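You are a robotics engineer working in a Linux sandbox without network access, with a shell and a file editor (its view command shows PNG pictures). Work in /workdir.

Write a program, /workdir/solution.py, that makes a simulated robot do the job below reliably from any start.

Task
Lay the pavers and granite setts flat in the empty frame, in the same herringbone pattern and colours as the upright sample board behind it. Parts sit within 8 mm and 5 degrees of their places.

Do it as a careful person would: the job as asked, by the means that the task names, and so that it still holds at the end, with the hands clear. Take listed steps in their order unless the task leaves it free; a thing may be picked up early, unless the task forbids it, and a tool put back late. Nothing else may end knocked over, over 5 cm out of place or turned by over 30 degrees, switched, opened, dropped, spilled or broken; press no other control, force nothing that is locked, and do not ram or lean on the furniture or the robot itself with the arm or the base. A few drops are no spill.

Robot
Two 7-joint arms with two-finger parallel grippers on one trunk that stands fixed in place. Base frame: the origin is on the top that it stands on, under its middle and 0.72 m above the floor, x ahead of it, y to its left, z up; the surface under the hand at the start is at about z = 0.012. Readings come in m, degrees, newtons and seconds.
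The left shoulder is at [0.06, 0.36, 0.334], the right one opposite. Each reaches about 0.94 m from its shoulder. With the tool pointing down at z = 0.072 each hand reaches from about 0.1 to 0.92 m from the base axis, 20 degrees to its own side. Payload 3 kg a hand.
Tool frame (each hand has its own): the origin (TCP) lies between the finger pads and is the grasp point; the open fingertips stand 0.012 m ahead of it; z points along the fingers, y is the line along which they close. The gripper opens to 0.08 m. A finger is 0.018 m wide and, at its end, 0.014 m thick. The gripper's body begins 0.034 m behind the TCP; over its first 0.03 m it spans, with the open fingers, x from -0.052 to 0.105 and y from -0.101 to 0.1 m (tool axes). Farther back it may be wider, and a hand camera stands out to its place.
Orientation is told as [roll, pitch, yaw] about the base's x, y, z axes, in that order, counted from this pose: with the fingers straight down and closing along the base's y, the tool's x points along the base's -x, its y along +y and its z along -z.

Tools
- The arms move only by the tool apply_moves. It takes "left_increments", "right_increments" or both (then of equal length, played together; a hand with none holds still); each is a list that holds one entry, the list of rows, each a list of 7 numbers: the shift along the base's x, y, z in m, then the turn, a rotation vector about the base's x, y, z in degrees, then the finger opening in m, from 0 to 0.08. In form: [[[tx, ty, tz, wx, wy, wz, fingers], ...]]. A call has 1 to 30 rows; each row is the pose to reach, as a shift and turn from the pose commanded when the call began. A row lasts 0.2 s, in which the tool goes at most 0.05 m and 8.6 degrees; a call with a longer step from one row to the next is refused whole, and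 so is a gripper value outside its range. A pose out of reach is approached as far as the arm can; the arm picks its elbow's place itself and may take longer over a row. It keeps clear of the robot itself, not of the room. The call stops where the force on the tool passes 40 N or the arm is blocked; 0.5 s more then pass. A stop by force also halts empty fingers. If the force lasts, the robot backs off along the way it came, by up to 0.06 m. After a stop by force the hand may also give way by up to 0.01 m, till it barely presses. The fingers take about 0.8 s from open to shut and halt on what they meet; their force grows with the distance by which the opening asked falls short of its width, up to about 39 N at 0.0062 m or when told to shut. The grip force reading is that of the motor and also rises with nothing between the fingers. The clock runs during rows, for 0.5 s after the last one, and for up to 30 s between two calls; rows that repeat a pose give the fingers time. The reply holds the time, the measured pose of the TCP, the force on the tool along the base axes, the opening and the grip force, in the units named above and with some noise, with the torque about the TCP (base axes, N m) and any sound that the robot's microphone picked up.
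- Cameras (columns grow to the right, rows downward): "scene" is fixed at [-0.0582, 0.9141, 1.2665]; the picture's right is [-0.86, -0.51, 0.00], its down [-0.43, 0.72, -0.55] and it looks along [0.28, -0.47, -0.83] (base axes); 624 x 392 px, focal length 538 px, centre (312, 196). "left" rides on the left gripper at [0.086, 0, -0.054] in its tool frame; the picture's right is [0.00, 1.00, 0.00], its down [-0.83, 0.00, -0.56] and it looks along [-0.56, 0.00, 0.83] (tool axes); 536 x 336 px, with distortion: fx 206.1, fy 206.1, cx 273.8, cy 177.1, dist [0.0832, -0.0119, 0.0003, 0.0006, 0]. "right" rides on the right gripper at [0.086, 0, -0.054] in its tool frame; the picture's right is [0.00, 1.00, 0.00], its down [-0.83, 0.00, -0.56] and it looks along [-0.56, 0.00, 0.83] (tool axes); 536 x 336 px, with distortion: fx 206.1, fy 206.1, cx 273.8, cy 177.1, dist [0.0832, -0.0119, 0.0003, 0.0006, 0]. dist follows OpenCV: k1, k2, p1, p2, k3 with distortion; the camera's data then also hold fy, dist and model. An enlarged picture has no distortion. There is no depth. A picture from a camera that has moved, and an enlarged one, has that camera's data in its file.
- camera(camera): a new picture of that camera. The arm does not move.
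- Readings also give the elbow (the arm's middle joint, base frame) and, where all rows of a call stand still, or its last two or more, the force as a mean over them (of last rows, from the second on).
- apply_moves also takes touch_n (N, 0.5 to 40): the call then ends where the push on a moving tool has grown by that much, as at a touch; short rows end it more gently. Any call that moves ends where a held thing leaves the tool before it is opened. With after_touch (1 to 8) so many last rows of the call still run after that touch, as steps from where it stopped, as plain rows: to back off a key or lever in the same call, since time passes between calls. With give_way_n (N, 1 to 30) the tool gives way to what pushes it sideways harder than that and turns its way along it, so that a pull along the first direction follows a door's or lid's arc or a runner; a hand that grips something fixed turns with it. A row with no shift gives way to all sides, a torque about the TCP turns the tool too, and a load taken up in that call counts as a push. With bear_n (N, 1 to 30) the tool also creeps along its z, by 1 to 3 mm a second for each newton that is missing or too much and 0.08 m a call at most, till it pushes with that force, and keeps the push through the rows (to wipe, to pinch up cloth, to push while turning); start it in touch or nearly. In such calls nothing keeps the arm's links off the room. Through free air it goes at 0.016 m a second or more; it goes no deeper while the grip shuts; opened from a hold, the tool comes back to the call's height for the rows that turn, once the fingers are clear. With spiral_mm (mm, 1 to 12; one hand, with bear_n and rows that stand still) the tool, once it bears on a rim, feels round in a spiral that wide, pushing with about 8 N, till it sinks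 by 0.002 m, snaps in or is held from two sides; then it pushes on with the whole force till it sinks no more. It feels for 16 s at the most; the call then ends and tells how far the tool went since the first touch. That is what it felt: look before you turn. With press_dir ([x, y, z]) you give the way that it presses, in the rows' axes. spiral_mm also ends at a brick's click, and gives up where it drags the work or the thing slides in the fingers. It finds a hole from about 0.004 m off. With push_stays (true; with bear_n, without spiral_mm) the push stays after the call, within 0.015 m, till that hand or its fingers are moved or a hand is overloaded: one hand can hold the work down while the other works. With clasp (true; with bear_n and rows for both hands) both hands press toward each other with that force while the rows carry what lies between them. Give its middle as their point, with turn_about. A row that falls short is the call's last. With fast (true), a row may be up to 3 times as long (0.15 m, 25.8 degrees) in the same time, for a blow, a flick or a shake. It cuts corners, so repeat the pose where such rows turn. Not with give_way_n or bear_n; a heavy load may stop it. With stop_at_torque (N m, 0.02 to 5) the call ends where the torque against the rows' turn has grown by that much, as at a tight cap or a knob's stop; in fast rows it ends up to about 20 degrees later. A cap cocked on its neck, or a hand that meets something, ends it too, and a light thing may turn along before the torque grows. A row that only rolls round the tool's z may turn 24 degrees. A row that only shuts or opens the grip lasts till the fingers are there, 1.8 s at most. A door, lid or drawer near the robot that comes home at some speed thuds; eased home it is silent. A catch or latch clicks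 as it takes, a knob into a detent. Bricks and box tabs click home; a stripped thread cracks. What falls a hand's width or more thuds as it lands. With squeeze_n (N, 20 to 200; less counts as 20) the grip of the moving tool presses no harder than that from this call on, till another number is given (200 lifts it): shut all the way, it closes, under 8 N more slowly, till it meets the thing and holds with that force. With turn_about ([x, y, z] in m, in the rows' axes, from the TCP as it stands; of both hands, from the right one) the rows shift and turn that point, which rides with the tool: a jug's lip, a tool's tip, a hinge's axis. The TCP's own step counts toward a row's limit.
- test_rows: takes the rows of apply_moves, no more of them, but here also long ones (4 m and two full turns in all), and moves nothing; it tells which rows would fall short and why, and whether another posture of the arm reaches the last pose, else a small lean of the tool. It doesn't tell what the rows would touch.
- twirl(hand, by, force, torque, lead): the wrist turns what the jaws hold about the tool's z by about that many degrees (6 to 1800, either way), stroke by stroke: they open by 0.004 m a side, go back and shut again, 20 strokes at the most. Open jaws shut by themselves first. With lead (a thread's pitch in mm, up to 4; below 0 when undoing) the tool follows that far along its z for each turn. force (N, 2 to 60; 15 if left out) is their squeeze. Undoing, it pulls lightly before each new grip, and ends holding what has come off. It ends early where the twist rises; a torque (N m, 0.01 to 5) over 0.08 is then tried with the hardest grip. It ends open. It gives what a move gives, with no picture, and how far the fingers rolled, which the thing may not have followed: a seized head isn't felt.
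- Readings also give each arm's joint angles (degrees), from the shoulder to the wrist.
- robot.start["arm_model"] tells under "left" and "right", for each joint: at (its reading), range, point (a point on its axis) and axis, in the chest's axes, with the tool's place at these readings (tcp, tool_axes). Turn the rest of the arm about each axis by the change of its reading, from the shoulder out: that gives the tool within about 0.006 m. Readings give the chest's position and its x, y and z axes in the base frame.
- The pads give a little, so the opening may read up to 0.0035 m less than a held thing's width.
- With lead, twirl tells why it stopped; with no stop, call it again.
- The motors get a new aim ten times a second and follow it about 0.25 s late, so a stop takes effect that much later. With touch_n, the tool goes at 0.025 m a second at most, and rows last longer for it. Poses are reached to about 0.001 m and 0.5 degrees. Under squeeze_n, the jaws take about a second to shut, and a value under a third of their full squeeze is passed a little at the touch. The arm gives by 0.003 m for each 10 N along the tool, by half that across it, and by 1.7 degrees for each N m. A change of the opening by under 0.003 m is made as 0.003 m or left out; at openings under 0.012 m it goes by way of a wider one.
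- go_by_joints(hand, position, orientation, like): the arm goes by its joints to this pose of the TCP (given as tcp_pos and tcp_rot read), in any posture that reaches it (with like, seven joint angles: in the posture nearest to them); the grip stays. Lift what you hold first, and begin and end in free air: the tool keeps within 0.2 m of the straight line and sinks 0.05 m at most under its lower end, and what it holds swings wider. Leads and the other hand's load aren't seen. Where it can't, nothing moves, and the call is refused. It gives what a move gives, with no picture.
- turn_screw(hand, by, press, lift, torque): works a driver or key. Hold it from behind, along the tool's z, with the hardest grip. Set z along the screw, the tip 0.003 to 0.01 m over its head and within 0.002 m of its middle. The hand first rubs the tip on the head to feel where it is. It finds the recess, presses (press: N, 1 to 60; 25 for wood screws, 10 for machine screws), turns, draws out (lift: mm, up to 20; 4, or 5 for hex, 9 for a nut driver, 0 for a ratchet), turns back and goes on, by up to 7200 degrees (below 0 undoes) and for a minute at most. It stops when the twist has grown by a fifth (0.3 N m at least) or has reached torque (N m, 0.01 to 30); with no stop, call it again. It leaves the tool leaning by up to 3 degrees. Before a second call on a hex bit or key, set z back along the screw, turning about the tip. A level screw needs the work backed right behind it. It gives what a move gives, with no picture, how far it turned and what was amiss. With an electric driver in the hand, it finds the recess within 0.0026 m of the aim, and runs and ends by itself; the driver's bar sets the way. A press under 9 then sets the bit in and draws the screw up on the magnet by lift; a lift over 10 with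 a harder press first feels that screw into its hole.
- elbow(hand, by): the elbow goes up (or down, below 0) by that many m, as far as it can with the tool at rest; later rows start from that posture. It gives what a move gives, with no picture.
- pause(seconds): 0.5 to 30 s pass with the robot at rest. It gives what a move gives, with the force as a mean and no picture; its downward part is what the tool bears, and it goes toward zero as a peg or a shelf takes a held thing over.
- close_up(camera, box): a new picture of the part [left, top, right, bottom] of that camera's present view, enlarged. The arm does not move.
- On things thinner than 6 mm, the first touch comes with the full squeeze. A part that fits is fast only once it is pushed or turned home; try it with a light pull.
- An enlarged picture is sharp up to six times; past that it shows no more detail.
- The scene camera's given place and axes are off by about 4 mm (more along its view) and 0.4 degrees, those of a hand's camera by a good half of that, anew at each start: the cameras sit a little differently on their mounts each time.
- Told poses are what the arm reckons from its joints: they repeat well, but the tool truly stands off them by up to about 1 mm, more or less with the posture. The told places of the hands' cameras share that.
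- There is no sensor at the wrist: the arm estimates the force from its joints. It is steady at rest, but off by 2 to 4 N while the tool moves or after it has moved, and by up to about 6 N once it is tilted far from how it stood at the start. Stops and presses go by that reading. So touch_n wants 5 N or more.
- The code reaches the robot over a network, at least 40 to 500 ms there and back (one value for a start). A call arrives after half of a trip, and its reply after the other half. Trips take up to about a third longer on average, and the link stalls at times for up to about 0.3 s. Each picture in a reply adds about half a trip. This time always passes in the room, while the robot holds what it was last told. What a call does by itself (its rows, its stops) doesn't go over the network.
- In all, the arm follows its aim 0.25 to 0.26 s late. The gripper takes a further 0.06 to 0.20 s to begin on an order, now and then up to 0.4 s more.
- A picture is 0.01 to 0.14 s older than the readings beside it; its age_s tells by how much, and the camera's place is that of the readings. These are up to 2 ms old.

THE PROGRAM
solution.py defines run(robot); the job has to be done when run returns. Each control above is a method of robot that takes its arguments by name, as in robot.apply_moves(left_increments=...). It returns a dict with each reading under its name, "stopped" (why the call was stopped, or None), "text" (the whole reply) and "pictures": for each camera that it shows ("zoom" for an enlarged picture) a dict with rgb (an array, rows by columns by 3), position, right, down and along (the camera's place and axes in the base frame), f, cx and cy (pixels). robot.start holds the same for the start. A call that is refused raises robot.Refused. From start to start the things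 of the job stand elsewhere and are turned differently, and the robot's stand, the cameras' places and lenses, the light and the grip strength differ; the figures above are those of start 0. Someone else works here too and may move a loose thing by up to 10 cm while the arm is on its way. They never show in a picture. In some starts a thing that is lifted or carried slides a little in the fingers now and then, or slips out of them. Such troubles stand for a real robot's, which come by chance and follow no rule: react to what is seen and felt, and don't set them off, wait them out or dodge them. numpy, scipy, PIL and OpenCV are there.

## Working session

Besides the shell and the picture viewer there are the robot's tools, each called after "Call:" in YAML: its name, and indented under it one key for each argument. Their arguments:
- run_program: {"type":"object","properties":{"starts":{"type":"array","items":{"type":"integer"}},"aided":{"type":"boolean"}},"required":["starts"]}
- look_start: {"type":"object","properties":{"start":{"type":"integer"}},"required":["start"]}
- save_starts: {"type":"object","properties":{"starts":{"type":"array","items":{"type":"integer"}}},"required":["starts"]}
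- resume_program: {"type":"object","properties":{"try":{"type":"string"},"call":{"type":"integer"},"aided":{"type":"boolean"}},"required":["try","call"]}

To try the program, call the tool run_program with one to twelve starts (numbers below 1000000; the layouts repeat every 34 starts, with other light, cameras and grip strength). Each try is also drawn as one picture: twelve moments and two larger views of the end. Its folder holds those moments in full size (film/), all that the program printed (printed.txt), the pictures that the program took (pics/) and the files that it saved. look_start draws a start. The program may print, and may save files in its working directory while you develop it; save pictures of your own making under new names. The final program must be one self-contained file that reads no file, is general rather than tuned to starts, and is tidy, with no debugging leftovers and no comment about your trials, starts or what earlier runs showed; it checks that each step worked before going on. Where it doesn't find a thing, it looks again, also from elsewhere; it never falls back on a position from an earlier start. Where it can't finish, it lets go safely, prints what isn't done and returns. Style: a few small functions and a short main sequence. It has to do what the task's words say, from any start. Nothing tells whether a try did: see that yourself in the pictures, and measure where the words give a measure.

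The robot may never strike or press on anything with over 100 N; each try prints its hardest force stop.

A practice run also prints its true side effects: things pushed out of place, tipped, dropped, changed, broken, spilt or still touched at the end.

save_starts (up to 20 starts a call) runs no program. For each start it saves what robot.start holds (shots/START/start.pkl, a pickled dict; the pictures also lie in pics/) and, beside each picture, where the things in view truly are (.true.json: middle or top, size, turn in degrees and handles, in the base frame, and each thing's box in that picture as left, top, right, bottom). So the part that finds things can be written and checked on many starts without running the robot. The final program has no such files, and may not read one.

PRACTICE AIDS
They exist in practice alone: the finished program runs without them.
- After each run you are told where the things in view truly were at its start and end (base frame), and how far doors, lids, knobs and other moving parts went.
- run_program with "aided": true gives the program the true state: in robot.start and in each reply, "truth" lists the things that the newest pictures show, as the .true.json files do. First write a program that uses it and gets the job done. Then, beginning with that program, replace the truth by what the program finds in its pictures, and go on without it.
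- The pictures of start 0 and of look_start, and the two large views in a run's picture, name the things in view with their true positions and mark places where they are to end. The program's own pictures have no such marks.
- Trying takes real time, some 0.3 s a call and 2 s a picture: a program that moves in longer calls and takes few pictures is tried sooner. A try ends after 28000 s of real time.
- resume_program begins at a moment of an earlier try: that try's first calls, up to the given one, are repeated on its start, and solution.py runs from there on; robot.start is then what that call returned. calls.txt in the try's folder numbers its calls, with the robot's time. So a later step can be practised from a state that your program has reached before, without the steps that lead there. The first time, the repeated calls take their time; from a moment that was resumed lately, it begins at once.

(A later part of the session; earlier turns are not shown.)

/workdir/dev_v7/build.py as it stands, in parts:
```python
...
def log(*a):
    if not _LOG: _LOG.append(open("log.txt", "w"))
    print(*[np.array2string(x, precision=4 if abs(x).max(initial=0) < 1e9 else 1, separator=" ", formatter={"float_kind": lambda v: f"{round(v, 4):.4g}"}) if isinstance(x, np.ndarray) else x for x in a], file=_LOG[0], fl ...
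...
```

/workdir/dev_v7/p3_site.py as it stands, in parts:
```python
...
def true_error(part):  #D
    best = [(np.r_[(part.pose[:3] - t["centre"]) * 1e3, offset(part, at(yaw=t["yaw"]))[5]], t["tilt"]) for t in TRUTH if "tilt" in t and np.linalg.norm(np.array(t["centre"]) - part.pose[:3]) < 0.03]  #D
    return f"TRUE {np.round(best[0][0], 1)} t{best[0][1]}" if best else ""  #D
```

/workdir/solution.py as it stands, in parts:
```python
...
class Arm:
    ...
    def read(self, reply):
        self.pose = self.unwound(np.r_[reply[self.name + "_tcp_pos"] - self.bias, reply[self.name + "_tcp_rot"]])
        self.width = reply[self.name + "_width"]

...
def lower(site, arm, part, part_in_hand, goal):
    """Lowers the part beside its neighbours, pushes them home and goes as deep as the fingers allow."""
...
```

```bash
cd /workdir && sed -n 640,940p solution.py
```

```text
    """The moves of parts that lie on the bed nearly in their place."""
    offsets = [(part, goal, offset(part, goal)) for part, goal in layings(site)]
    return [(part, np.r_[goal[:5], part.pose[5] - off[5]]) for part, goal, off in offsets
            if site.framed(part.pose[:3]) and np.linalg.norm(off[:2]) < 0.025 and abs(off[5]) < 25]


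def clearings(site):
    """The moves that take a part which is askew or in the way to a free spot on the table."""
    def room(part, spot):
        needed = Box(part.kind, (part.size[0], 0.14 if part.on_edge() else WIDE, part.size[2]), spot)
        free = clearance(needed.points((9, 9, 2)), site.obstacles(part))
        return min(free, 0.03) - 0.02 * np.linalg.norm((spot - part.pose)[:2])

    wanted = [part for part in site.loose() if part.kind in [place.kind for place in site.due()]]
    grid, moves = lattice(np.arange(-0.15, 0.1, 0.04), np.arange(-0.44, 0.45, 0.04), (0, 90)), []
    for part in site.loose():
        others = [other for other in wanted if other is not part]
        if not part.flat() or site.framed(part.pose[:3]) or clearance(part.points(), others) < 0.022:
            spots = [compose(site.frame.pose, at(x, y, part.size[2] / 2, yaw=yaw)) for x, y, yaw in grid]
            spots = sorted((spot for spot in spots if not site.framed(spot[:3])), key=lambda spot: -room(part, spot))
            moves += [(part, spot) for spot in spots[:4] if room(part, spot) > 0]
    return moves


def shifts(site):
    """The moves that drag a part which can't be gripped to where the hand has more room."""
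    bases = [Box("base", (0.4, 0.4, 1), at(0.06, y)) for y in (-0.36, 0.36)]
    back = Box("back", (0.2, 3, 1), compose(site.frame.pose, at(BOARD[0] + 0.1)))

    def room(part, step):
        points, near = part.points((15, 8, 3)), site.near(part)[1:]
        way = [clearance(points + step[:3] * t, near) for t in np.linspace(0, 1, 9)]
        far = clearance((part.pose + step)[None, :3], [*bases, back, *site.board]) - 0.08
        if min(way) < min(way[0] - 0.0005, 0.003):
            return -1
        return min(way[-1], 0.03) + min(far, 0) - 0.05 * np.linalg.norm(step)

    steps = [at(*step) for step in lattice(*[np.arange(-0.06, 0.061, 0.02)] * 2)]
    kinds = [place.kind for place in site.due()]
    best = [(part, max(steps, key=lambda step: room(part, step))) for part in site.loose()
            if part.kind in kinds or site.framed(part.pose[:3]) or not part.flat()]
    return [(part, part.pose + step) for part, step in best if np.linalg.norm(step) > 0.01]


def choose(site, arms, moves, ways):
    """The easiest of the moves that a hand can make in one of these ways: (arm, part, grip, goal), or None."""
    options, found = [], {part: ways(site, part) for part in {part for part, _ in moves}}
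    for (part, goal), arm in itertools.product(moves, arms):
        for grip in found[part]:
            repeats = sum(other_arm is arm and alike(other, grip) for other_arm, other in part.tried)
            cost = grip.cost + arm.strain(grip.hand) + 3 * repeats - 3 * site.framed(part.pose[:3])
            options.append((cost, arm, part, grip, goal))
    for cost, arm, part, grip, goal in sorted(options, key=lambda option: option[0]):
        if cost > 40:
            break
        park(site, [other for other in arms if other is not arm])
        there = [*route(site, arm.aim, backed(grip.hand)), grip.hand]
        if not arm.reaches(*there):
            continue
        carried = grip.action is carry
        ends = [compose(goal, at(yaw=yaw)) for yaw in (part.twins() if carried else [0])]
        for end in sorted(ends, key=lambda end: abs(holding_pose(end, grip.part_in_hand)[5] + 30 * arm.side)):
            hand = holding_pose(end, grip.part_in_hand)
            onward = [there[-2], *route(site, there[-2], backed(hand))] if carried else []
            clear = headroom(site, part, hand) < 0.024 if carried else clearance(body_points(hand), site.board) > 0.003
            if clear and arm.reaches(*there, *onward, hand):
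                return arm, part, grip, end
    return None


# ---------------------------------------------------------------- steps

def park(site, arms):
    for arm in arms:
        if np.linalg.norm((arm.aim - arm.home)[:3]) > 0.01:
            arm.move(*route(site, arm.aim, arm.home), opening=0.08)
            arm.rest()


def approach(site, arm, part, grip, ways):
    """Goes over the part and looks at it again. Gives the grip as it fits now, or None."""
    part.tried.append((arm, grip))
    arrived = arm.move(*route(site, arm.aim, backed(grip.hand)), opening=0.07)
    site.observe([arm.look()], part.pose[:3], 0.11)
    same = [other for other in (ways(site, part) if arrived and part in site.parts else []) if alike(other, grip)]
    return min(same, key=lambda other: other.cost + 50 * np.linalg.norm((other.hand - grip.hand)[:3]), default=None)


def take(site, arm, part, grip):
    """Grips the part and lifts it. Gives its pose in the hand and its grain, or None."""
    above = backed(grip.hand, DEPTH + 0.009)
    if arm.move(above, opening=grip.opening) and arm.move(grip.hand, stride=0.003, touch_n=8):
        arm.move(grip.hand, opening=0)
        view, part.pose = arm.look(), compose(arm.pose, grip.part_in_hand)
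        if arm.holds(part):
            site.parts.remove(part)
            arm.move(backed(grip.hand, 0.03), over(site, backed(grip.hand, 0.05), part, grip.part_in_hand))
            return grip.part_in_hand, grain(view, part.size, part.pose)
        arm.move(arm.aim, opening=grip.opening)
    return None


def roomiest(box, obstacles, limit=0.008):
    """The small level shift that takes the box well clear of its neighbours."""
    points = box.points((15, 8, 2))
    near = [other for other in obstacles if other.distance(points).min() < 2 * limit]
    steps = lattice(*[np.linspace(-limit, limit, 17)] * 2, [0])
    return at(*min(steps, key=lambda s: s @ s * 200 + sum(np.exp(-o.distance(points + s).min() / 0.001) for o in near)))


def lower(site, arm, part, part_in_hand, goal):
    """Lowers the part beside its neighbours, pushes them home and goes as deep as the fingers allow."""
    hand = holding_pose(goal, part_in_hand)
    aside, rise = roomiest(part.moved(goal), site.parts), headroom(site, part, hand)
    level = hand + at(z=max(RIM_TOP + 0.003 - BED, rise))
    if arm.move(over(site, hand, part, part_in_hand) + aside, hand + aside + at(z=THICK + 0.008), touch_n=12):
        arm.move(level + aside, level - np.clip(aside, -0.001, 0.001), stride=0.0035, touch_n=12)
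    if arm.holds(part) and arm.pose[2] < level[2] + 0.002:
        arm.move(level, hand + at(z=rise), stride=0.0035, touch_n=12)
    return np.linalg.norm((arm.pose - hand)[:2]) < 0.003 and (arm.pose - hand)[2] < max(rise + 0.002, 0.008)


def put(site, arm, part, load, goal):
    """Carries the held part to the goal, allowing for a slide in the fingers. Tells whether it got there."""
    part_in_hand, known_grain = load
    start, end = (over(site, hand, part, part_in_hand) for hand in (arm.aim, holding_pose(goal, part_in_hand)))
    if not (arm.holds(part) and arm.move(start, *(route(site, start, end) if abs(start - end)[1] > 0.03 else [end]))):
        return False
    pose = follow(arm.look(), part.size, compose(arm.pose, part_in_hand), known_grain)
    return lower(site, arm, part, relative(arm.pose, pose), goal)


def topple(arm):
    """Tips the part that stands between the open fingers over onto its face."""
    arm.move(arm.aim + at(z=0.002), opening=0.08)
    arc = [compose(arm.aim, at(0, y, z)) for y, z in ((0.024, 0), (0.04, 0.012), (0.056, 0.017))]
    arm.move(*arc, stride=0.003, touch_n=15)


def carry(site, arm, part, grip, goal):
    """Takes the part to the goal, or back to where it was if it won't go down there."""
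    origin, load = part.pose, take(site, arm, part, grip)
    for pose in (goal, goal, origin) if load else ():
        if put(site, arm, part, load, pose) and arm.holds(part) and arm.release():
            part.pose = pose
            site.parts.append(part)
            if part.on_edge() and pose is goal:
                topple(arm)
            return
    arm.set_down()


def drag(site, arm, part, grip, goal):
    """Sets the fingertips on the part, presses lightly and slides it to the goal."""
    step = (arm.unwound(holding_pose(goal, grip.part_in_hand)) - arm.unwound(grip.hand)) * (1, 1, 0, 0, 0, 1)
    step[5] = (step[5] + 180) % 360 - 180
    if arm.move(backed(grip.hand, 0.008), opening=grip.opening):
        if not arm.move(backed(grip.hand, -0.006), stride=0.001, touch_n=6):
            top, press, stride = arm.aim, at(z=-0.002), max(np.linalg.norm(step[:2]) / 15, 0.001)
            arm.move(top + press, top + press + step, top + step, stride=stride, touch_n=20)
            part.pose = part.pose + (arm.pose - top) * (1, 1, 0, 0, 0, 1)


def shove(site, arm, part, grip, goal):
    """Comes down beside the part and pushes it square to the goal with both fingertips."""
    if arm.move(backed(grip.hand, 0.016), opening=grip.opening) and arm.move(grip.hand, stride=0.002, touch_n=8):
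        if arm.move(holding_pose(goal, grip.part_in_hand), stride=0.001, touch_n=12):
            part.pose = goal
        arm.move(grip.hand)


def check(site, arm, centre, expected):
    """Lifts the hand and looks at centre; if an expected part is gone, from other sides too."""
    arm.lift()
    views = []
    for dx, yaw in ((0, None), (0.03, 0), (0, -90), (-0.02, 45)):
        pose = np.r_[centre[:2] + (dx, 0), arm.aim[2:] if yaw is None else (0.16, 0, 0, yaw * arm.side)]
        way = route(site, arm.aim, pose) if np.linalg.norm(pose - arm.aim) > 0.02 else [pose]
        if clearance(body_points(pose), site.board) > 0.01 and arm.reaches(*way):
            arm.move(*way, opening=0.08)
            views.append(arm.look())
            site.observe(views, centre, 0.13)
            if expected <= set(site.parts):
                return
    if views:
        site.search(views, centre)


def survey(site, arms, lean):
    """Looks into the frame and, unless that is full, over the table around it."""
    x, y = site.frame.pose[:2]
    for arm in arms:
        park(site, [other for other in arms if other is not arm])
        for dx, dy, pitch in ((0.03, 0, 10), (-0.02, 0.08, 35), (-0.02, 0.36, 25), (0.1, 0.36, 10)):
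            pose = at(x + dx, y + dy * arm.side, 0.27, pitch=pitch, yaw=-lean * arm.side)
            arm.move(*route(site, arm.aim, pose), opening=0.08)
            view = arm.look()
            site.observe([view], view.eye() - view.axes[2] * view.eye()[2] / view.axes[2, 2], 0.24)
            if not site.empty():
                return


def find_frame(arm):
    for y, yaw in ((0, 0), (0.15, 0), (-0.15, 0), (0, 45)):
        arm.move(at(0.42, y, 0.33, pitch=15, yaw=-yaw * arm.side))
        view = arm.look()
        for _, _, pose in rectangles(view, np.array([0.42, y, BED]), 0.25, {"bed": OPENING})[:3]:
            frame = Frame(at(*pose[:2], yaw=(pose[5] + 90) % 180 - 90))
            agree = fit(frame, [view], (0.01, 0.01, 0.01, 0, 0, 5), (0.012, 0.006, 0.003), True)
            if agree > 0.6:
                return Frame(frame.pose * (1, 1, 0, 0, 0, 1))
    return None


def calibrate(arm, frame):
    """Finds how the camera sits on this hand, from views of the empty frame."""
    views = []
    for x, y, z, yaw in ((-0.04, 0, 0.2, 0), (-0.02, -0.14, 0.11, 0), (-0.02, 0.14, 0.11, 0),
                         (0, 0.06, 0.13, -90), (0, -0.07, 0.18, 45)):
        arm.move(at(*frame.pose[:2] + (x, y * arm.side), z, yaw=yaw * arm.side))
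        views.append(arm.look())
    start, spread, fits = frame.pose, np.array([0.001, 0.001, 0.0025, 0.002, 0.002, 0.002]), []
    for guess in np.random.normal(size=(6, 6)) * spread:
        frame.pose, arm.mount[:] = start, guess
        fit(frame, views, 2 * FLAT, (0.012, 0.006, 0.003) * 3, True, spread)
        fits.append((fit(frame, views, 2 * FLAT, (0.003, 0.002), False, spread), frame.pose, arm.mount.copy()))
    agree, frame.pose, arm.mount[:] = max(fits, key=lambda found: found[0])
    return agree > 0.85


def set_up(arms):
    """Finds the frame, calibrates both cameras and reads the sample. Gives the site, or None."""
    for arm in arms:
        arm.move(np.r_[arm.aim[0] - 0.03, arm.aim[1], 0.37, 0, 0, 0])
    for arm in arms:
        arm.rest()
    frame, sample = find_frame(arms[0]), None
    for arm in arms if frame else []:
        seen = frame if arm is arms[0] else Frame(frame.pose)
        if not any(calibrate(arm, seen) for _ in range(3)):
            return None
        arm.bias = (seen.pose - frame.pose)[:3]
        arm.aim = arm.aim - at(*arm.bias)
        for y in (0, 0.08, -0.08):
            if not sample:
                arm.move(at(*frame.pose[:2] + (0.05, y), 0.32, pitch=-32))
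                sample = read_board(arm.look(), frame)
        arm.move(np.r_[arm.aim[:2], arm.home[2:]], arm.home)
        arm.rest()
    return Site(frame, *sample) if sample else None


def work(site, arms):
    """Makes the most useful move that is possible now. Tells whether there was one."""
    for moves, ways in ((nudges, pushes), (layings, grips), (clearings, grips), (shifts, presses)):
        choice = choose(site, arms, moves(site), ways)
        if choice:
            arm, part, grip, goal = choice
            expected, origin = set(site.parts), part.pose
            grip = approach(site, arm, part, grip, ways)
            if grip:
                grip.action(site, arm, part, grip, goal)
            check(site, arm, arm.aim, expected)
            for spot in (origin, goal) if grip else ():
                if site.framed(spot[:3]) and np.linalg.norm((spot - arm.aim)[:2]) > 0.1:
                    check(site, arm, spot, set(site.parts))
            return True
    return False


def pave(site, arms):
    """Works and inspects in turn till every place is filled, or nothing helps any more."""
    survey(site, arms, 0)
    for lean in (0, 30, -20, 60):
        left = [len(site.empty())]
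        while left[-1] and len(left) - np.argmin(left) < 10 and work(site, arms):
            left.append(len(site.empty()))
        survey(site, arms, lean)
        if not site.empty():
            return


def run(robot):
    arms = [Arm(robot, "right"), Arm(robot, "left")]
    site = set_up(arms)
    if not site:
        print("Nothing is laid: the frame or the sample board could not be made out.")
        return
    try:
        pave(site, arms)
    except robot.Refused as reason:
        print("Stopped:", reason)
        for arm in arms:
            arm.set_down()
            arm.lift()
    park(site, arms)
    empty = [place.kind for place in site.empty()]
    print("Not laid: " + ", ".join(empty) if empty else "All parts are laid.")
```

```bash
cd /workdir && cat tmp/rep.sh && bash tmp/rep.sh 025 170 60 | head -120
```

```text
# usage: rep.sh RUN  -> unusual events only
for f in /workdir/runs/$1_start*/log.txt; do echo "== $f $(grep -c ^MOVE $f) moves, $(grep ^PUT $f | tail -1 | sed 's/.*left/left/')"; grep -E "SLIP|DROP|lost|NO CH|CRASH|Error|passed its|left the tool|blocked|SEARCH|MISSING|MOVE (nud|clea|shi)" $f | sed 's/err \[.*\] w/w/; s/(.* hand)://; s/the force on the tool//' | cut -c1-${2:-170} | head -${3:-25}; done
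== /workdir/runs/025_start36/log.txt 20 moves, left 0
MOVE nudges
MOVE shifts
  lost beige [0.5864 0.424 0.015 0 0 0.9288] 0.34 TRUE [-17.6  15.    0.   10.9] t0
MISSING [] []
MISSING [] []
== /workdir/runs/025_start44/log.txt 22 moves, left 0
MOVE nudges
MOVE shifts
  left to [0.3816 0.3278 0.0425 0 0.3 -38.38] 0.014 w 0.0137 [0.3, -1.3, 0.4] STOP 2   passed its limit at 40 N (the readings 699.7
MOVE clearings
MOVE shifts
== /workdir/runs/025_start46/log.txt 19 moves, left 0
  lost red [0.6253 0.4958 0.015 0 0 -30.76] 0.24 
MISSING [] []
MOVE shifts
== /workdir/runs/025_start47/log.txt 25 moves, left 0
  lost red [0.6465 0.4668 0.015 0 0 23.64] 0.66 TRUE [-11.5  -6.2   0.   -0.4] t0
  lost beige [0.6009 -0.3175 0.0149 0.1 0 0.2235] 0.33 
MISSING [] []
  left to [0.5016 0.1018 0.0915 0 0 0.0569] 0 w 0.0164 [-1.3, 1.9, 0.0] STOP 13  the held thing left the tool; the commanded pose is now the 274.4
SLIPPED [0.4855 0.1013 0.0916 -0.2 0 -0.3] 0.0164
MISSING [] []
MOVE nudges
  lost beige [0.284 0.1642 0.015 0 0 88.51] 0.4 
MISSING [] []
  left to [0.3361 0.5066 0.0915 0 0 -1.764] 0 w 0.0281 [-1.7, 1.8, -2.7] STOP 3  the held thing left the tool; the commanded pose is now the  524.1
SLIPPED [0.3359 0.5057 0.092 0.4 0 -1.7] 0.0281
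MISSING [] []
MOVE shifts
MOVE shifts
MOVE nudges
MOVE nudges
== /workdir/runs/025_start73/log.txt 20 moves, left 0
  lost beige [0.5639 -0.4793 0.0149 -0 -0.1 -34.44] 0.27 
MISSING [] []
  left to [0.2479 -0.1217 0.0915 0 0 -0.4313] 0 w 0.0202 [0.2, -1.3, -1.5] STOP 3  the held thing left the tool; the commanded pose is now the  619.8
SLIPPED [0.248 -0.1214 0.0917 -0.1 0.2 -0.7] 0.0202
MISSING [] []
MOVE nudges
== /workdir/runs/025_start75/log.txt 18 moves, left 0
MOVE nudges
== /workdir/runs/025_start83/log.txt 21 moves, left 0
  left to [0.5021 0.3052 0.0915 0 0 -0.0727] 0 w 0.0084 [0.6, -0.6, 1.8] STOP 13  the held thing left the tool; the commanded pose is now the 118.1
SLIPPED [0.4388 0.1732 0.0914 -0.2 0.1 -5.6] 0.0084
MISSING [] []
  left to [0.5021 0.3052 0.0915 0 0 -0.0727] 0 w 0.0 [0.2, -1.2, 0.3] STOP 9  the held thing left the tool; the commanded pose is now the  160.1
SLIPPED [0.4418 0.1844 0.0922 0 -0.1 -55] 0.0
MISSING [] []
  right to [0.2523 0.0998 0.0915 0 0 84.08] 0 w 0.0216 [-0.2, -0.2, -2.4] STOP 3  the held thing left the tool; the commanded pose is now the 469.0
SLIPPED [0.2518 0.0997 0.0911 0 0.1 84] 0.0216
MISSING [] []
  lost grey [0.233 0.0936 0.015 0 0 -13.3] 0.2 
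MISSING [] []
== /workdir/runs/025_start85/log.txt 18 moves, left 0
```

```bash
cd /workdir && cat dev/build.py && tail -8 dev/p3_site.py && head -8 dev/p4_steps.py && grep -n '#D' dev/p*.py | head -40
```

```text
import sys,glob,re
final='final' in sys.argv
extra=[a for a in sys.argv[1:] if a.endswith('.py')]
files=sorted(glob.glob('/workdir/dev/p[0-9]_*.py'))
if extra: files=[f for f in files if not f.endswith('_main.py')]+extra
src=''.join(open(f).read() for f in files)
DBG='''
np.set_printoptions(precision=4, suppress=True, linewidth=200)
TRUTH, SHOTS, MM, _LOG = [], [], np.array([1e3, 1e3, 1e3, 1, 1, 1]), []
SITE, HELDP = [], []
def dump(arm, reply):
    import pickle, sys
    s = SITE[0] if SITE else None
    fr = sys._getframe(2)
    d = dict(hand=arm.name, pose=arm.pose, width=arm.width, mount=arm.mount.copy(), truth=list(TRUTH), by=fr.f_code.co_name, bias=arm.bias, frame=s.frame.pose if s else None,
             parts=[(p.kind, p.size, p.pose) for p in s.parts] if s else [], board=[(p.kind, p.size, p.pose) for p in s.board] if s else [],
             in_hand=fr.f_locals.get("part_in_hand"), kind=getattr(fr.f_locals.get("part"), "kind", None))
    SHOTS.append(d)
    with open("dump.pkl", "ab") as f: pickle.dump(d, f)
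def log(*a):
    if not _LOG: _LOG.append(open("log.txt", "w"))
    print(*[np.array2string(x, precision=4 if abs(x).max(initial=0) < 1e9 else 1, separator=" ", formatter={"float_kind": lambda v: f"{round(v, 4):.4g}"}) if isinstance(x, np.ndarray) else x for x in a], file=_LOG[0], flush=True)
'''
if final:
    src=''.join(l for l in src.splitlines(True) if not l.rstrip().endswith('#D'))
else:
    src=src.replace('\nLONG, WIDE',DBG+'\nLONG, WIDE',1)
    src+='''

_run = run
def run(robot):
    try: _run(robot)
    except Exception:
        import traceback; log("CRASH", traceback.format_exc()); print(traceback.format_exc()[-600:])
'''
open('/workdir/solution.py','w').write(src)
print(len(src.splitlines()),'lines')
            for part, score in zip(guesses, scores): log("  SEARCH", kind, part.size[2], part.pose, round(score, 2), true_error(part))  #D
            if max(scores) > 0.52:
                self.parts.append(guesses[np.argmax(scores)])


def true_error(part):  #D
    best = [(np.r_[(part.pose[:3] - t["centre"]) * 1e3, offset(part, at(yaw=t["yaw"]))[5]], t["tilt"]) for t in TRUTH if "tilt" in t and np.linalg.norm(np.array(t["centre"]) - part.pose[:3]) < 0.03]  #D
    return f"TRUE {np.round(best[0][0], 1)} t{best[0][1]}" if best else ""  #D


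# ---------------------------------------------------------------- planning

Grip = namedtuple("Grip", "action cost hand opening part_in_hand")


def body_points(hand):
dev/p2_arm.py:51:            log(" ", self.name, "to", leg[-1], round(self.opening, 4), "err", (self.pose - leg[-1]) * MM, "w", self.width, reply[self.name + "_contact_force"], (reply["stopped"] or "")[:90].replace("stopped in row", "STOP"), reply["clock"])  #D
dev/p2_arm.py:89:        TRUTH[:] = reply.get("truth") or []; dump(self, reply); log("  picture", len(SHOTS) - 1)  #D
dev/p3_site.py:25:    log("board", relative(frame.pose, board), np.sort(shares(board).max(0))[:6], np.sort(np.sort(shares(board), 0)[1])[-3:])  #D
dev/p3_site.py:39:    log("".join(k[0] for k in kinds[::-1]))  #D
dev/p3_site.py:62:        SITE[:] = [self]  #D
dev/p3_site.py:133:                log("  kept" if part in known else "  new", part.kind, part.pose, round(scores[part], 2), true_error(part))  #D
dev/p3_site.py:134:            elif part in known: log("  lost", part.kind, part.pose, round(scores[part], 2), true_error(part))  #D
dev/p3_site.py:141:            for part, score in zip(guesses, scores): log("  SEARCH", kind, part.size[2], part.pose, round(score, 2), true_error(part))  #D
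dev/p3_site.py:146:def true_error(part):  #D
dev/p3_site.py:147:    best = [(np.r_[(part.pose[:3] - t["centre"]) * 1e3, offset(part, at(yaw=t["yaw"]))[5]], t["tilt"]) for t in TRUTH if "tilt" in t and np.linalg.norm(np.array(t["centre"]) - part.pose[:3]) < 0.03]  #D
dev/p3_site.py:148:    return f"TRUE {np.round(best[0][0], 1)} t{best[0][1]}" if best else ""  #D
dev/p4_steps.py:175:                log("CHOOSE", grip.action.__name__, arm.name, part.kind, part.pose, "grip", grip.part_in_hand, round(grip.opening, 4), round(grip.cost, 2), "to", end)  #D
dev/p4_steps.py:204:        log("  gripped", true_error(part))  #D
dev/p4_steps.py:226:    log("  lower", aside[:2] * 1e3, rise)  #D
dev/p4_steps.py:241:    log("  held", 0, relative(compose(arm.pose, part_in_hand), pose) * MM, true_error(part.moved(pose)))  #D
dev/p4_steps.py:262:    if load: log("SLIPPED", arm.pose, arm.width)  #D
dev/p4_steps.py:300:    log("MISSING", site.missing(), [(t["name"], t["centre"], t["yaw"], t["tilt"]) for t in TRUTH if "tilt" in t and t["name"][0] in "rbg" and all(np.linalg.norm(b.pose[:3] - t["centre"]) > 0.006 for b in site.parts)])  #D
dev/p4_steps.py:313:            log("SURVEY", [(k, sum(p.kind == k for p in site.parts)) for k in SIZES])  #D
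dev/p4_steps.py:325:            log("frame", frame.pose, agree)  #D
dev/p4_steps.py:344:    log("calibrated", arm.name, frame.pose, arm.mount * 1e3, agree)  #D
dev/p5_main.py:9:            log("MOVE", moves.__name__)  #D
dev/p5_main.py:18:            log("PUT", part.kind, offset(part, goal) * MM, part in site.parts, "left", len(site.empty()))  #D
dev/p5_main.py:20:    log("NO CHOICE", [(p.kind, p.pose.round(3).tolist()) for p in site.loose()], [p.kind for p in site.due()])  #D
dev/p5_main.py:52:    robot.camera(camera="scene")  #D
```

```bash
cd /workdir && for s in 36 44 85; do echo "=== $s"; grep -E "^CHOOSE|^PUT" runs/025_start$s/log.txt | cut -c1-200 | awk '/^CHOOSE/{c=$0} /^PUT/{ if (prev!="" && $NF>=prev) {print c; print $0}; prev=$NF}'; done
```

```text
=== 36
CHOOSE carry right grey [0.2272 0.1862 0.015 0 0 -2.708] grip [0 0 -0.0105 0 0 -90] 0.064 0.0 to [0.5025 0.202 0.027 0 0 -90.02]
PUT grey [0.9763 -2.612 0 0 0 -5.391] True left 14
CHOOSE drag left beige [0.6234 0.3882 0.015 0 0 -7.922] grip [-0.0071 0 -0.0266 10.73 10.55 45.99] 0.014 2.5 to [0.5834 0.4282 0.015 0 0 -7.922]
PUT beige [3.622 -3.703 0 0 0 8.851] False left 6
CHOOSE carry right grey [0.2775 0.4462 0.015 0 0 24.59] grip [0.0031 -0 -0.0117 -15 0 -90] 0.064 2.73 to [0.3499 -0.0036 0.027 0 0 -90.02]
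PUT grey [-450.5 -69.87 -12 0 0 22.49] True left 1
=== 44
CHOOSE carry left grey [0.2857 -0.1776 0.015 0 0 6.272] grip [0 0 -0.0105 0 0 90] 0.064 0.0 to [0.5025 -0.1045 0.027 0 0 89.94]
PUT grey [-1.425 -0.7161 0 0 0 -4.151] True left 5
CHOOSE drag left red [0.3617 0.2877 0.015 0 0 6.398] grip [0 0 -0.0275 0 0 45] 0.014 0.0 to [0.3817 0.3277 0.015 0 0 6.398]
PUT red [-25.32 -37.15 0 0 0 -0.3252] True left 2
CHOOSE carry right grey [0.2576 0.3327 0.015 0 0 8.685] grip [0.012 0 -0.0105 0 0 -90] 0.064 0.92 to [0.2764 0.3694 0.015 0 0 -0.0568]
PUT grey [-19.47 -36.51 0 0 0 8.779] True left 2
CHOOSE drag right red [0.3609 0.2883 0.015 0 0 6.117] grip [0 0 -0.0275 0 0 -45] 0.014 0.0 to [0.3809 0.3283 0.015 0 0 6.117]
PUT red [-0.0074 -0.169 0 0 0 -0.2001] True left 2
CHOOSE carry right grey [0.2576 0.3324 0.015 0 0 9.396] grip [-0.012 0 -0.0105 0 0 0] 0.064 0.92 to [0.3499 -0.1044 0.027 0 0 -0.0568]
PUT grey [-93.85 436.8 -12 0 0 9.009] True left 1
=== 85
CHOOSE carry right grey [0.135 0.21 0.015 0 0 -28.79] grip [0.0031 -0 -0.0117 -15 0 -90] 0.064 1.73 to [0.3495 -0.0548 0.027 0 0 -89.98]
PUT grey [-263.8 -214.8 -12 0 0 -29.6] True left 1
```

```bash
cd /workdir && grep -n -A22 "CHOOSE carry right grey \[0.2775 0.4462" runs/025_start36/log.txt | cut -c1-220 | head -50; echo ======; grep -n -A70 "CHOOSE drag left red \[0.3617" runs/025_start44/log.txt | cut -c1-220; echo =====; grep -n -A22 "CHOOSE carry right grey \[0.135 0.21" runs/025_start85/log.txt | cut -c1-220 | head -40
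```

```text
590:CHOOSE carry right grey [0.2775 0.4462 0.015 0 0 24.59] grip [0.0031 -0 -0.0117 -15 0 -90] 0.064 2.73 to [0.3499 -0.0036 0.027 0 0 -90.02]
591-MOVE layings
592-  right to [0.3759 0.1932 0.1651 0 -11.69 89.17] 0.07 err [0.0765 -0.1598 0.7852 0 0.0889 -0.1713] w 0.0697 [-1.0, -0.2, -0.5]  664.9
593-  right to [0.2897 0.4196 0.1124 0 -15 114.6] 0.07 err [0.2003 -0.6055 0.0667 -0.2 0.1 -0.1917] w 0.0697 [0.0, 0.0, -0.7]  668.1
594-  picture 91
595-  kept grey [0.278 0.4463 0.015 0 0 24.25] 0.82 TRUE [ 1.   0.3  0.  -0.7] t0
596-  right to [0.2832 0.4347 0.0506 0 -15 114.3] 0.064 err [-0.0794 -0.1333 0.3859 -0.1 0.1 0.1487] w 0.0637 [-0.6, -0.4, -0.4]  670.3
597-  right to [0.2804 0.4409 0.0255 0 -15 114.3] 0.064 err [-0.1154 0.0312 -0.2 -0.1 0.1 0.1487] w 0.0637 [-1.5, -0.7, 0.1]  672.9
598-  right to [0.2804 0.4409 0.0255 0 -15 114.3] 0 err [0.5846 0.0312 -0.2 0.1 0.1 -0.1513] w 0.0497 [-1.0, 0.1, 0.0]  674.8
599-  picture 92
600-  gripped TRUE [ 0.5 -0.6 -0.2 -0.9] t0
601-  right to [0.2857 0.4291 0.0915 0 -15 114.3] 0 err [0.4692 -0.4699 -0.2 0.2 -0 -0.2513] w 0.0497 [-0.8, -0.1, -2.1]  676.1
602-  right to [0.3439 -0.0036 0.0915 0 -15 -0.0212] 0 err [12.03 430.2 -0.2 0.2 0.1 114] w 0.0497 [0.0, -0.3, -2.3]  677.6
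603-  right to [0.3439 -0.0036 0.0915 0 -15 -0.0212] 0 err [14.83 429.1 0.4 0.2 -0 114] w 0.0497 [-0.8, 0.1, -2.5]  678.6
604-  right to [0.2804 0.4409 0.0915 0 -15 114.3] 0 err [-0.2154 0.1312 -0.1 -0.3 0.1 0.2487] w 0.0497 [-0.4, -0.5, -2.1]  680.0
605-  picture 93
606-  held 0 [-0.6134 0 -2.358 -0 1.507 -0] TRUE [ 0.2 -0.8  0.5 -0.6] t4
607-  lower [0 0] 0.001
608-  right to [0.2807 0.441 0.0659 -1.56 -14.99 114.7] 0 err [-0.0662 -0.2818 -0.0702 0.1598 0.0947 0.145] w 0.0497 [0.0, -0.1, -0.9]  682.9
609-  right to [0.2807 0.441 0.0449 -1.56 -14.99 114.7] 0 err [-0.1662 -0.1818 0.3298 0.1598 0.0947 0.145] w 0.0497 [-0.4, -0.8, -0.6]  685.0
610-  right to [0.2807 0.441 0.0289 -1.56 -14.99 114.7] 0 err [0.0338 0.2182 1.23 0.1598 -0.0053 0.145] w 0.0497 [-0.2, -1.3, 1.2]  687.0
611-  right to [0.2807 0.441 0.0291 -1.528 -15 114.7] 0.0577 err [0.227 0.4746 0.0839 -0.0721 -0.0042 -0.184] w 0.0577 [0.0, -0.3, 0.6]  688.2
612-  right to [0.2807 0.4411 0.13 -1.542 -15 114.6] 0.0577 err [-0.3184 -0.2203 -0.3 -0.0577 -0.0034 -0.1472] w 0.0577 [-1.1, -0.3, -0.3]  689.6
======
534:CHOOSE drag left red [0.3617 0.2877 0.015 0 0 6.398] grip [0 0 -0.0275 0 0 45] 0.014 0.0 to [0.3817 0.3277 0.015 0 0 6.398]
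535-MOVE shifts
536-  left to [0.3617 0.2877 0.1325 0 0 -38.6] 0.07 err [-0.1087 -0.2698 -0.1 0 0.2 0.0021] w 0.0699 [-1.7, -1.8, 0.2]  692.8
537-  picture 82
538-  kept beige [0.4267 0.2044 0.027 0 0 0.218] 0.9 TRUE [ 0.7  0.4 -0.   0.2] t0
539-  kept red [0.3606 0.2881 0.015 0 0 6.174] 0.86 TRUE [-0.4 -0.9  0.   0.2] t0
540-  left to [0.3606 0.2881 0.0505 0 0 -38.83] 0.014 err [-0.184 0.1521 -0.6 -0.1 0.3 0.1263] w 0.0137 [0.8, -1.7, 1.4]  695.4
541-  left to [0.3606 0.2881 0.0365 0 0 -38.83] 0.014 err [-0.084 0.1521 6 0 0.3 0.2263] w 0.0137 [0.2, -0.5, 2.3] STOP 11 (left hand): the force on the tool changed by as much as was asked; the  698.4
542-  left to [0.3816 0.3278 0.0425 0 0.3 -38.38] 0.014 err [-21.22 -39.62 0.1 -0.1 0 -0.2241] w 0.0137 [0.3, -1.3, 0.4] STOP 2 (left hand): the force on the tool passed its limit at 40 N (the readings 699.7
543-  left to [0.3604 0.2882 0.13 -0.1 0.3 -38.6] 0.014 err [0.4 0.3 -0.3 0 0 0] w 0.0137 [-0.3, -2.4, 0.4]  701.4
544-  left to [0.3604 0.2882 0.1299 -0.1 0.3 -38.6] 0.08 err [0.4 -0.2 -0.24 0 0 0] w 0.0802 [-1.6, -1.6, 0.0]  703.6
545-  picture 83
546-  kept beige [0.4268 0.2041 0.027 0 0 0.3825] 0.89 TRUE [ 0.8  0.1 -0.   0.4] t0
547-  kept red [0.3607 0.2879 0.015 0 0 6.073] 0.85 TRUE [-0.3 -1.1  0.   0.1] t0
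548-PUT red [-25.32 -37.15 0 0 0 -0.3252] True left 2
549-  left to [0.36 0.6 0.35 0 0 0] 0.08 err [0.0117 0.2209 -0.3 -0.1 0 -0.1] w 0.0802 [-0.9, -1.9, -0.4]  709.1
550-CHOOSE carry right grey [0.2576 0.3327 0.015 0 0 8.685] grip [0.012 0 -0.0105 0 0 -90] 0.064 0.92 to [0.2764 0.3694 0.015 0 0 -0.0568]
551-MOVE clearings
552-  right to [0.3761 0.2058 0.1448 -0.0125 0 86.34] 0.07 err [-0.5887 0.027 -0.0875 0.0125 0 -0.2366] w 0.0699 [-0.5, -0.8, 0.6]  725.1
553-  right to [0.2594 0.3209 0.1155 0 0 98.68] 0.07 err [-0.3869 0.4166 0.5 -0.1 -0.2 -0.1847] w 0.0699 [0.5, 0.3, -0.6]  727.9
554-  picture 84
555-  kept red [0.361 0.2885 0.015 0 0 6.129] 0.89 TRUE [-0.  -0.5  0.   0.1] t0
556-  kept grey [0.2575 0.3329 0.015 0 0 8.802] 0.79 TRUE [ 1.5 -0.1  0.  -0.2] t0
557-  right to [0.2584 0.327 0.0515 0 0 98.8] 0.064 err [0.4199 -1.015 13.3 0 -0.1 0.1978] w 0.0638 [0.3, -0.2, 1.8]  730.6
558-  right to [0.2588 0.326 0.13 0 -0.1 99] 0.064 err [-0.1 -0.3 -21.6 0 -0.1 0] w 0.0638 [-0.1, 0.7, 0.3]  733.7
559-  right to [0.2587 0.3255 0.1684 0 -0.2 99] 0.064 err [-0.1328 -0.0931 -0.0996 -0 0 0] w 0.0638 [0.3, 0.3, -0.2]  735.4
560-  right to [0.2588 0.326 0.1684 0 -0.2 99] 0.08 err [-0.1 -0.6 -0.3797 -0 0.1 0] w 0.0798 [0.4, 0.3, -0.2]  737.2
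561-  picture 85
562-  kept red [0.3609 0.2883 0.015 0 0 6.117] 0.89 TRUE [-0.1 -0.7  0.   0.1] t0
563-  kept grey [0.2569 0.3329 0.015 0 0 8.722] 0.74 TRUE [ 0.9 -0.1  0.  -0.3] t0
564-PUT grey [-19.47 -36.51 0 0 0 8.779] True left 2
565-CHOOSE drag right red [0.3609 0.2883 0.015 0 0 6.117] grip [0 0 -0.0275 0 0 -45] 0.014 0.0 to [0.3809 0.3283 0.015 0 0 6.117]
566-MOVE shifts
567-  right to [0.3609 0.2883 0.1325 0 0 51.12] 0.07 err [-0.1444 -0.1129 -0.1 0.2 0.1 -0.117] w 0.0699 [0.8, -0.7, -0.7]  742.3
568-  picture 86
569-  kept beige [0.4265 0.2041 0.027 0 0 -0.0998] 0.98 TRUE [ 0.5  0.1 -0.  -0.1] t0
570-  kept red [0.3606 0.2877 0.015 0 0 5.913] 0.91 TRUE [-0.4 -1.3  0.  -0.1] t0
571-  kept grey [0.2579 0.3322 0.015 0 0 8.392] 0.8 TRUE [ 1.9 -0.8  0.  -0.6] t0
572-  right to [0.3606 0.2877 0.0505 0 0 50.91] 0.014 err [-0.3899 0.2313 -0.4 -0.2 0 0.0869] w 0.0144 [-0.4, -0.6, 2.1]  745.0
573-  right to [0.3606 0.2877 0.0365 0 0 50.91] 0.014 err [-0.1899 0.0313 5.9 -0.1 0 0.1869] w 0.0144 [-1.5, 0.1, 2.5] STOP 13 (right hand): the force on the tool changed by as much as was asked; the 748.3
574-  right to [0.3808 0.3283 0.0424 -0.1 0 51.3] 0.014 err [0.6456 -0.3442 -0.2 -0.1 0 -0.2038] w 0.0144 [-1.0, -1.4, 0.2]  753.0
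575-  right to [0.3809 0.3283 0.13 -0.12 0 51.26] 0.014 err [0.1165 -0.1754 -0.2 -0.08 0 -0.2631] w 0.0144 [1.6, 0.6, -2.2]  754.6
576-  right to [0.3809 0.3283 0.13 -0.136 0 51.21] 0.08 err [0.0165 -0.0754 -0.56 -0.064 0 -0.2104] w 0.0798 [1.5, 0.6, -2.1]  756.8
577-  picture 87
578-  kept beige [0.4263 0.2045 0.027 0 0 -0.2053] 0.93 TRUE [ 0.3  0.5 -0.  -0.2] t0
579-  kept red [0.381 0.3281 0.015 0 0 5.917] 0.88 TRUE [-0.  -0.9  0.  -0.1] t0
580-  kept grey [0.5036 0.2039 0.027 0 0 -89.14] 0.85 TRUE [ 0.6 -0.1 -0.   0.9] t0
581-  kept grey [0.2576 0.3324 0.015 0 0 9.396] 0.84 TRUE [ 1.6 -0.6  0.   0.4] t0
582-PUT red [-0.0074 -0.169 0 0 0 -0.2001] True left 2
583-  right to [0.3767 -0.484 0.3225 -0.0186 0 6.396] 0.08 err [-0.1885 -0.3325 -0.181 -0.0814 0.3 -0.096] w 0.0798 [-0.5, 0.6, 1.1]  763.5
584-  right to [0.36 -0.6 0.35 0 0 0] 0.08 err [-0.2 -0.1 0.4 -0.1 0.1 -0.3] w 0.0798 [1.8, -1.4, -0.2]  765.4
585-CHOOSE carry left red [0.381 0.3281 0.015 0 0 5.917] grip [0 0 -0.0105 0 0 0] 0.064 0.0 to [0.35 -0.0273 0.027 0 0 -90.06]
586-MOVE layings
587-  left to [0.381 0.3281 0.1155 0 0 5.917] 0.07 err [-0.4433 -0.1231 -0.5 0 0.2 0.0832] w 0.0699 [-0.2, 0.0, -0.9]  770.8
588-  picture 88
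589-  kept red [0.382 0.3287 0.015 0 0 5.885] 0.89 TRUE [ 1.  -0.3  0.  -0.1] t0
590-  left to [0.382 0.3287 0.0515 0 0 5.885] 0.064 err [-0.2828 0.025 0 0 0 0.0155] w 0.0638 [0.4, -1.2, -0.6]  773.4
591-  left to [0.382 0.3287 0.0255 0 0 5.885] 0.064 err [0.4172 -0.275 0.2 0 0 0.1155] w 0.0638 [-0.6, -1.3, 0.0]  776.2
592-  left to [0.382 0.3287 0.0255 0 0 5.885] 0 err [0.1172 -0.075 0.2 0.2 0 0.1155] w 0.0498 [-3.0, -1.3, 1.4]  778.0
593-  picture 89
594-  gripped TRUE [ 1.1 -0.3  0.2  0. ] t0
595-  left to [0.382 0.3287 0.0915 0 0 5.885] 0 err [-0.8828 0.025 0 0.1 0 0.1155] w 0.0498 [-0.4, -0.6, -4.7]  780.1
596-  left to [0.35 -0.0273 0.0915 0 0 -90.06] 0 err [-0.4023 -0.3904 -0.2 0.1 0.1 -0.1432] w 0.0498 [-0.5, -0.9, -2.8]  784.3
597-  picture 90
598-  held 0 [0.3619 -0 0.1817 -0 -0.0758 0] TRUE [ 1.6 -0.   1.  -0.2] t0
599-  lower [-8 -6] 0.0195
600-  left to [0.342 -0.0329 0.0753 0 0.0758 -90.06] 0 err [-0.2026 0.2614 0.6812 0.1 0.0242 -0.0432] w 0.0498 [0.1, -2.4, -1.8]  787.8
601-  left to [0.351 -0.0259 0.0568 0 0.0758 -90.06] 0 err [0.0974 -0.4386 0.0812 0.1 -0.0758 -0.1432] w 0.0498 [-2.2, -1.3, -2.9]  790.8
602-  left to [0.35 -0.0269 0.0568 0 0.0758 -90.06] 0 err [-0.0026 0.4614 0.1812 0.1 0.0242 -0.0432] w 0.0498 [0.1, -2.3, -3.4]  792.2
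603-  left to [0.35 -0.0268 0.0569 0.02 0.0806 -90.07] 0.0578 err [0.2979 -0.0309 0.245 0.08 0.0194 -0.0345] w 0.0578 [0.1, -1.9, 0.5]  793.7
604-  left to [0.3501 -0.0269 0.13 0.036 0.0845 -90.07] 0.0578 err [-0.5617 0.4753 0.1 0.064 0.0155 -0.0276] w 0.0578 [-1.4, -0.9, -0.4]  795.1
=====
551:CHOOSE carry right grey [0.135 0.21 0.015 0 0 -28.79] grip [0.0031 -0 -0.0117 -15 0 -90] 0.064 1.73 to [0.3495 -0.0548 0.027 0 0 -89.98]
552-MOVE layings
553-  right to [0.3755 0.1843 0.1124 0 -15 61.21] 0.07 err [-0.3038 -0.4196 0.4667 -0.1 -0 0.1949] w 0.0699 [0.3, 0.3, 0.7]  609.4
554-  right to [0.1209 0.1843 0.1124 0 -15 61.21] 0.07 err [-0.3687 -0.3196 -0.0333 -0.1 -0 0.0949] w 0.0699 [1.3, -0.2, 0.2]  611.5
555-  picture 84
556-  kept grey [0.135 0.2089 0.015 0 0 -28.64] 0.84 TRUE [ 1.  -1.1  0.   0.4] t0
557-  right to [0.1318 0.203 0.0506 0 -15 61.36] 0.064 err [-0.7083 -0.3044 -0.3141 -0.1 0.1 -0.0585] w 0.0639 [0.2, 0.8, 0.6]  613.5
558-  right to [0.135 0.2089 0.0255 0 -15 61.36] 0.064 err [-1.034 -1.41 5.8 -0.1 -0 0.0415] w 0.0639 [0.2, 0.5, -0.1]  615.6
559-  right to [0.134 0.2075 0.13 -0.1 -15 61.4] 0.064 err [0.2 -0.1 0.1 0 0 0] w 0.0639 [0.4, 0.3, -0.3]  618.5
560-  right to [0.134 0.2075 0.13 -0.1 -15 61.4] 0.08 err [0.2 -0.1 -0.12 0 0 0] w 0.08 [0.4, 0.5, -0.2]  619.8
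561-  picture 85
562-  kept grey [0.1347 0.209 0.015 0 0 -29.59] 0.82 TRUE [ 0.7 -1.   0.  -0.6] t0
563-  right to [0.134 0.2075 0.13 -0.1 -15 61.4] 0.08 err [0.16 -0.08 -0.1 0 0 0] w 0.08 [0.4, 0.5, -0.3]  621.5
564-  right to [0.3495 -0.0548 0.13 -0.1 -15 61.4] 0.08 err [0.9512 -0.9343 0.22 0 0 -0.1] w 0.08 [0.1, -0.2, -0.2]  625.3
565-  picture 86
566-  kept beige [0.4773 -0.0045 0.027 0 0 0.0737] 0.97 TRUE [-0.7 -1.5  0.   0.1] t0
567-  kept grey [0.452 -0.0574 0.027 0 0 -89.52] 0.95 TRUE [-0.  -0.4  0.  -0.5] t0
568-  kept beige [0.4265 0.047 0.027 0 0 -0.0027] 0.95 TRUE [ 0.5 -0.   0.  -0. ] t0
569-  kept red [0.4006 -0.0288 0.027 0 0 90.75] 0.92 TRUE [ 0.6  0.2  0.  -0.3] t0
570-  kept red [0.3488 0.023 0.027 0 0 -90.96] 0.92 TRUE [0.8 0.  0.  0. ] t0
571-PUT grey [-263.8 -214.8 -12 0 0 -29.6] True left 1
572-CHOOSE carry right grey [0.1347 0.209 0.015 0 0 -29.59] grip [-0.0027 0 -0.0101 0 -15 -180] 0.064 1.5 to [0.3495 -0.0548 0.027 0 0 -180]
573-MOVE layings
```

```bash
cd /workdir && python3 - <<'E'
p='dev/p3_site.py'
s=open(p).read()
s=s.replace("\n\n\ndef true_error(part):  #D\n","\n#D\n#D\ndef true_error(part):  #D\n")
open(p,'w').write(s)
E
python3 dev/build.py final && python3 - <<'E'
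import re
s=open('/workdir/solution.py').read()
print('4+ newlines:',len(re.findall(r'\n{4,}',s)), 'log:',s.count('log(')-s.count('np.log('), 'open(' in s, 'truth' in s.lower())
compile(s,'s','exec')
E
cp solution.py tmp/final_a.py
```

```text
935 lines
4+ newlines: 0 log: 0 False False
```

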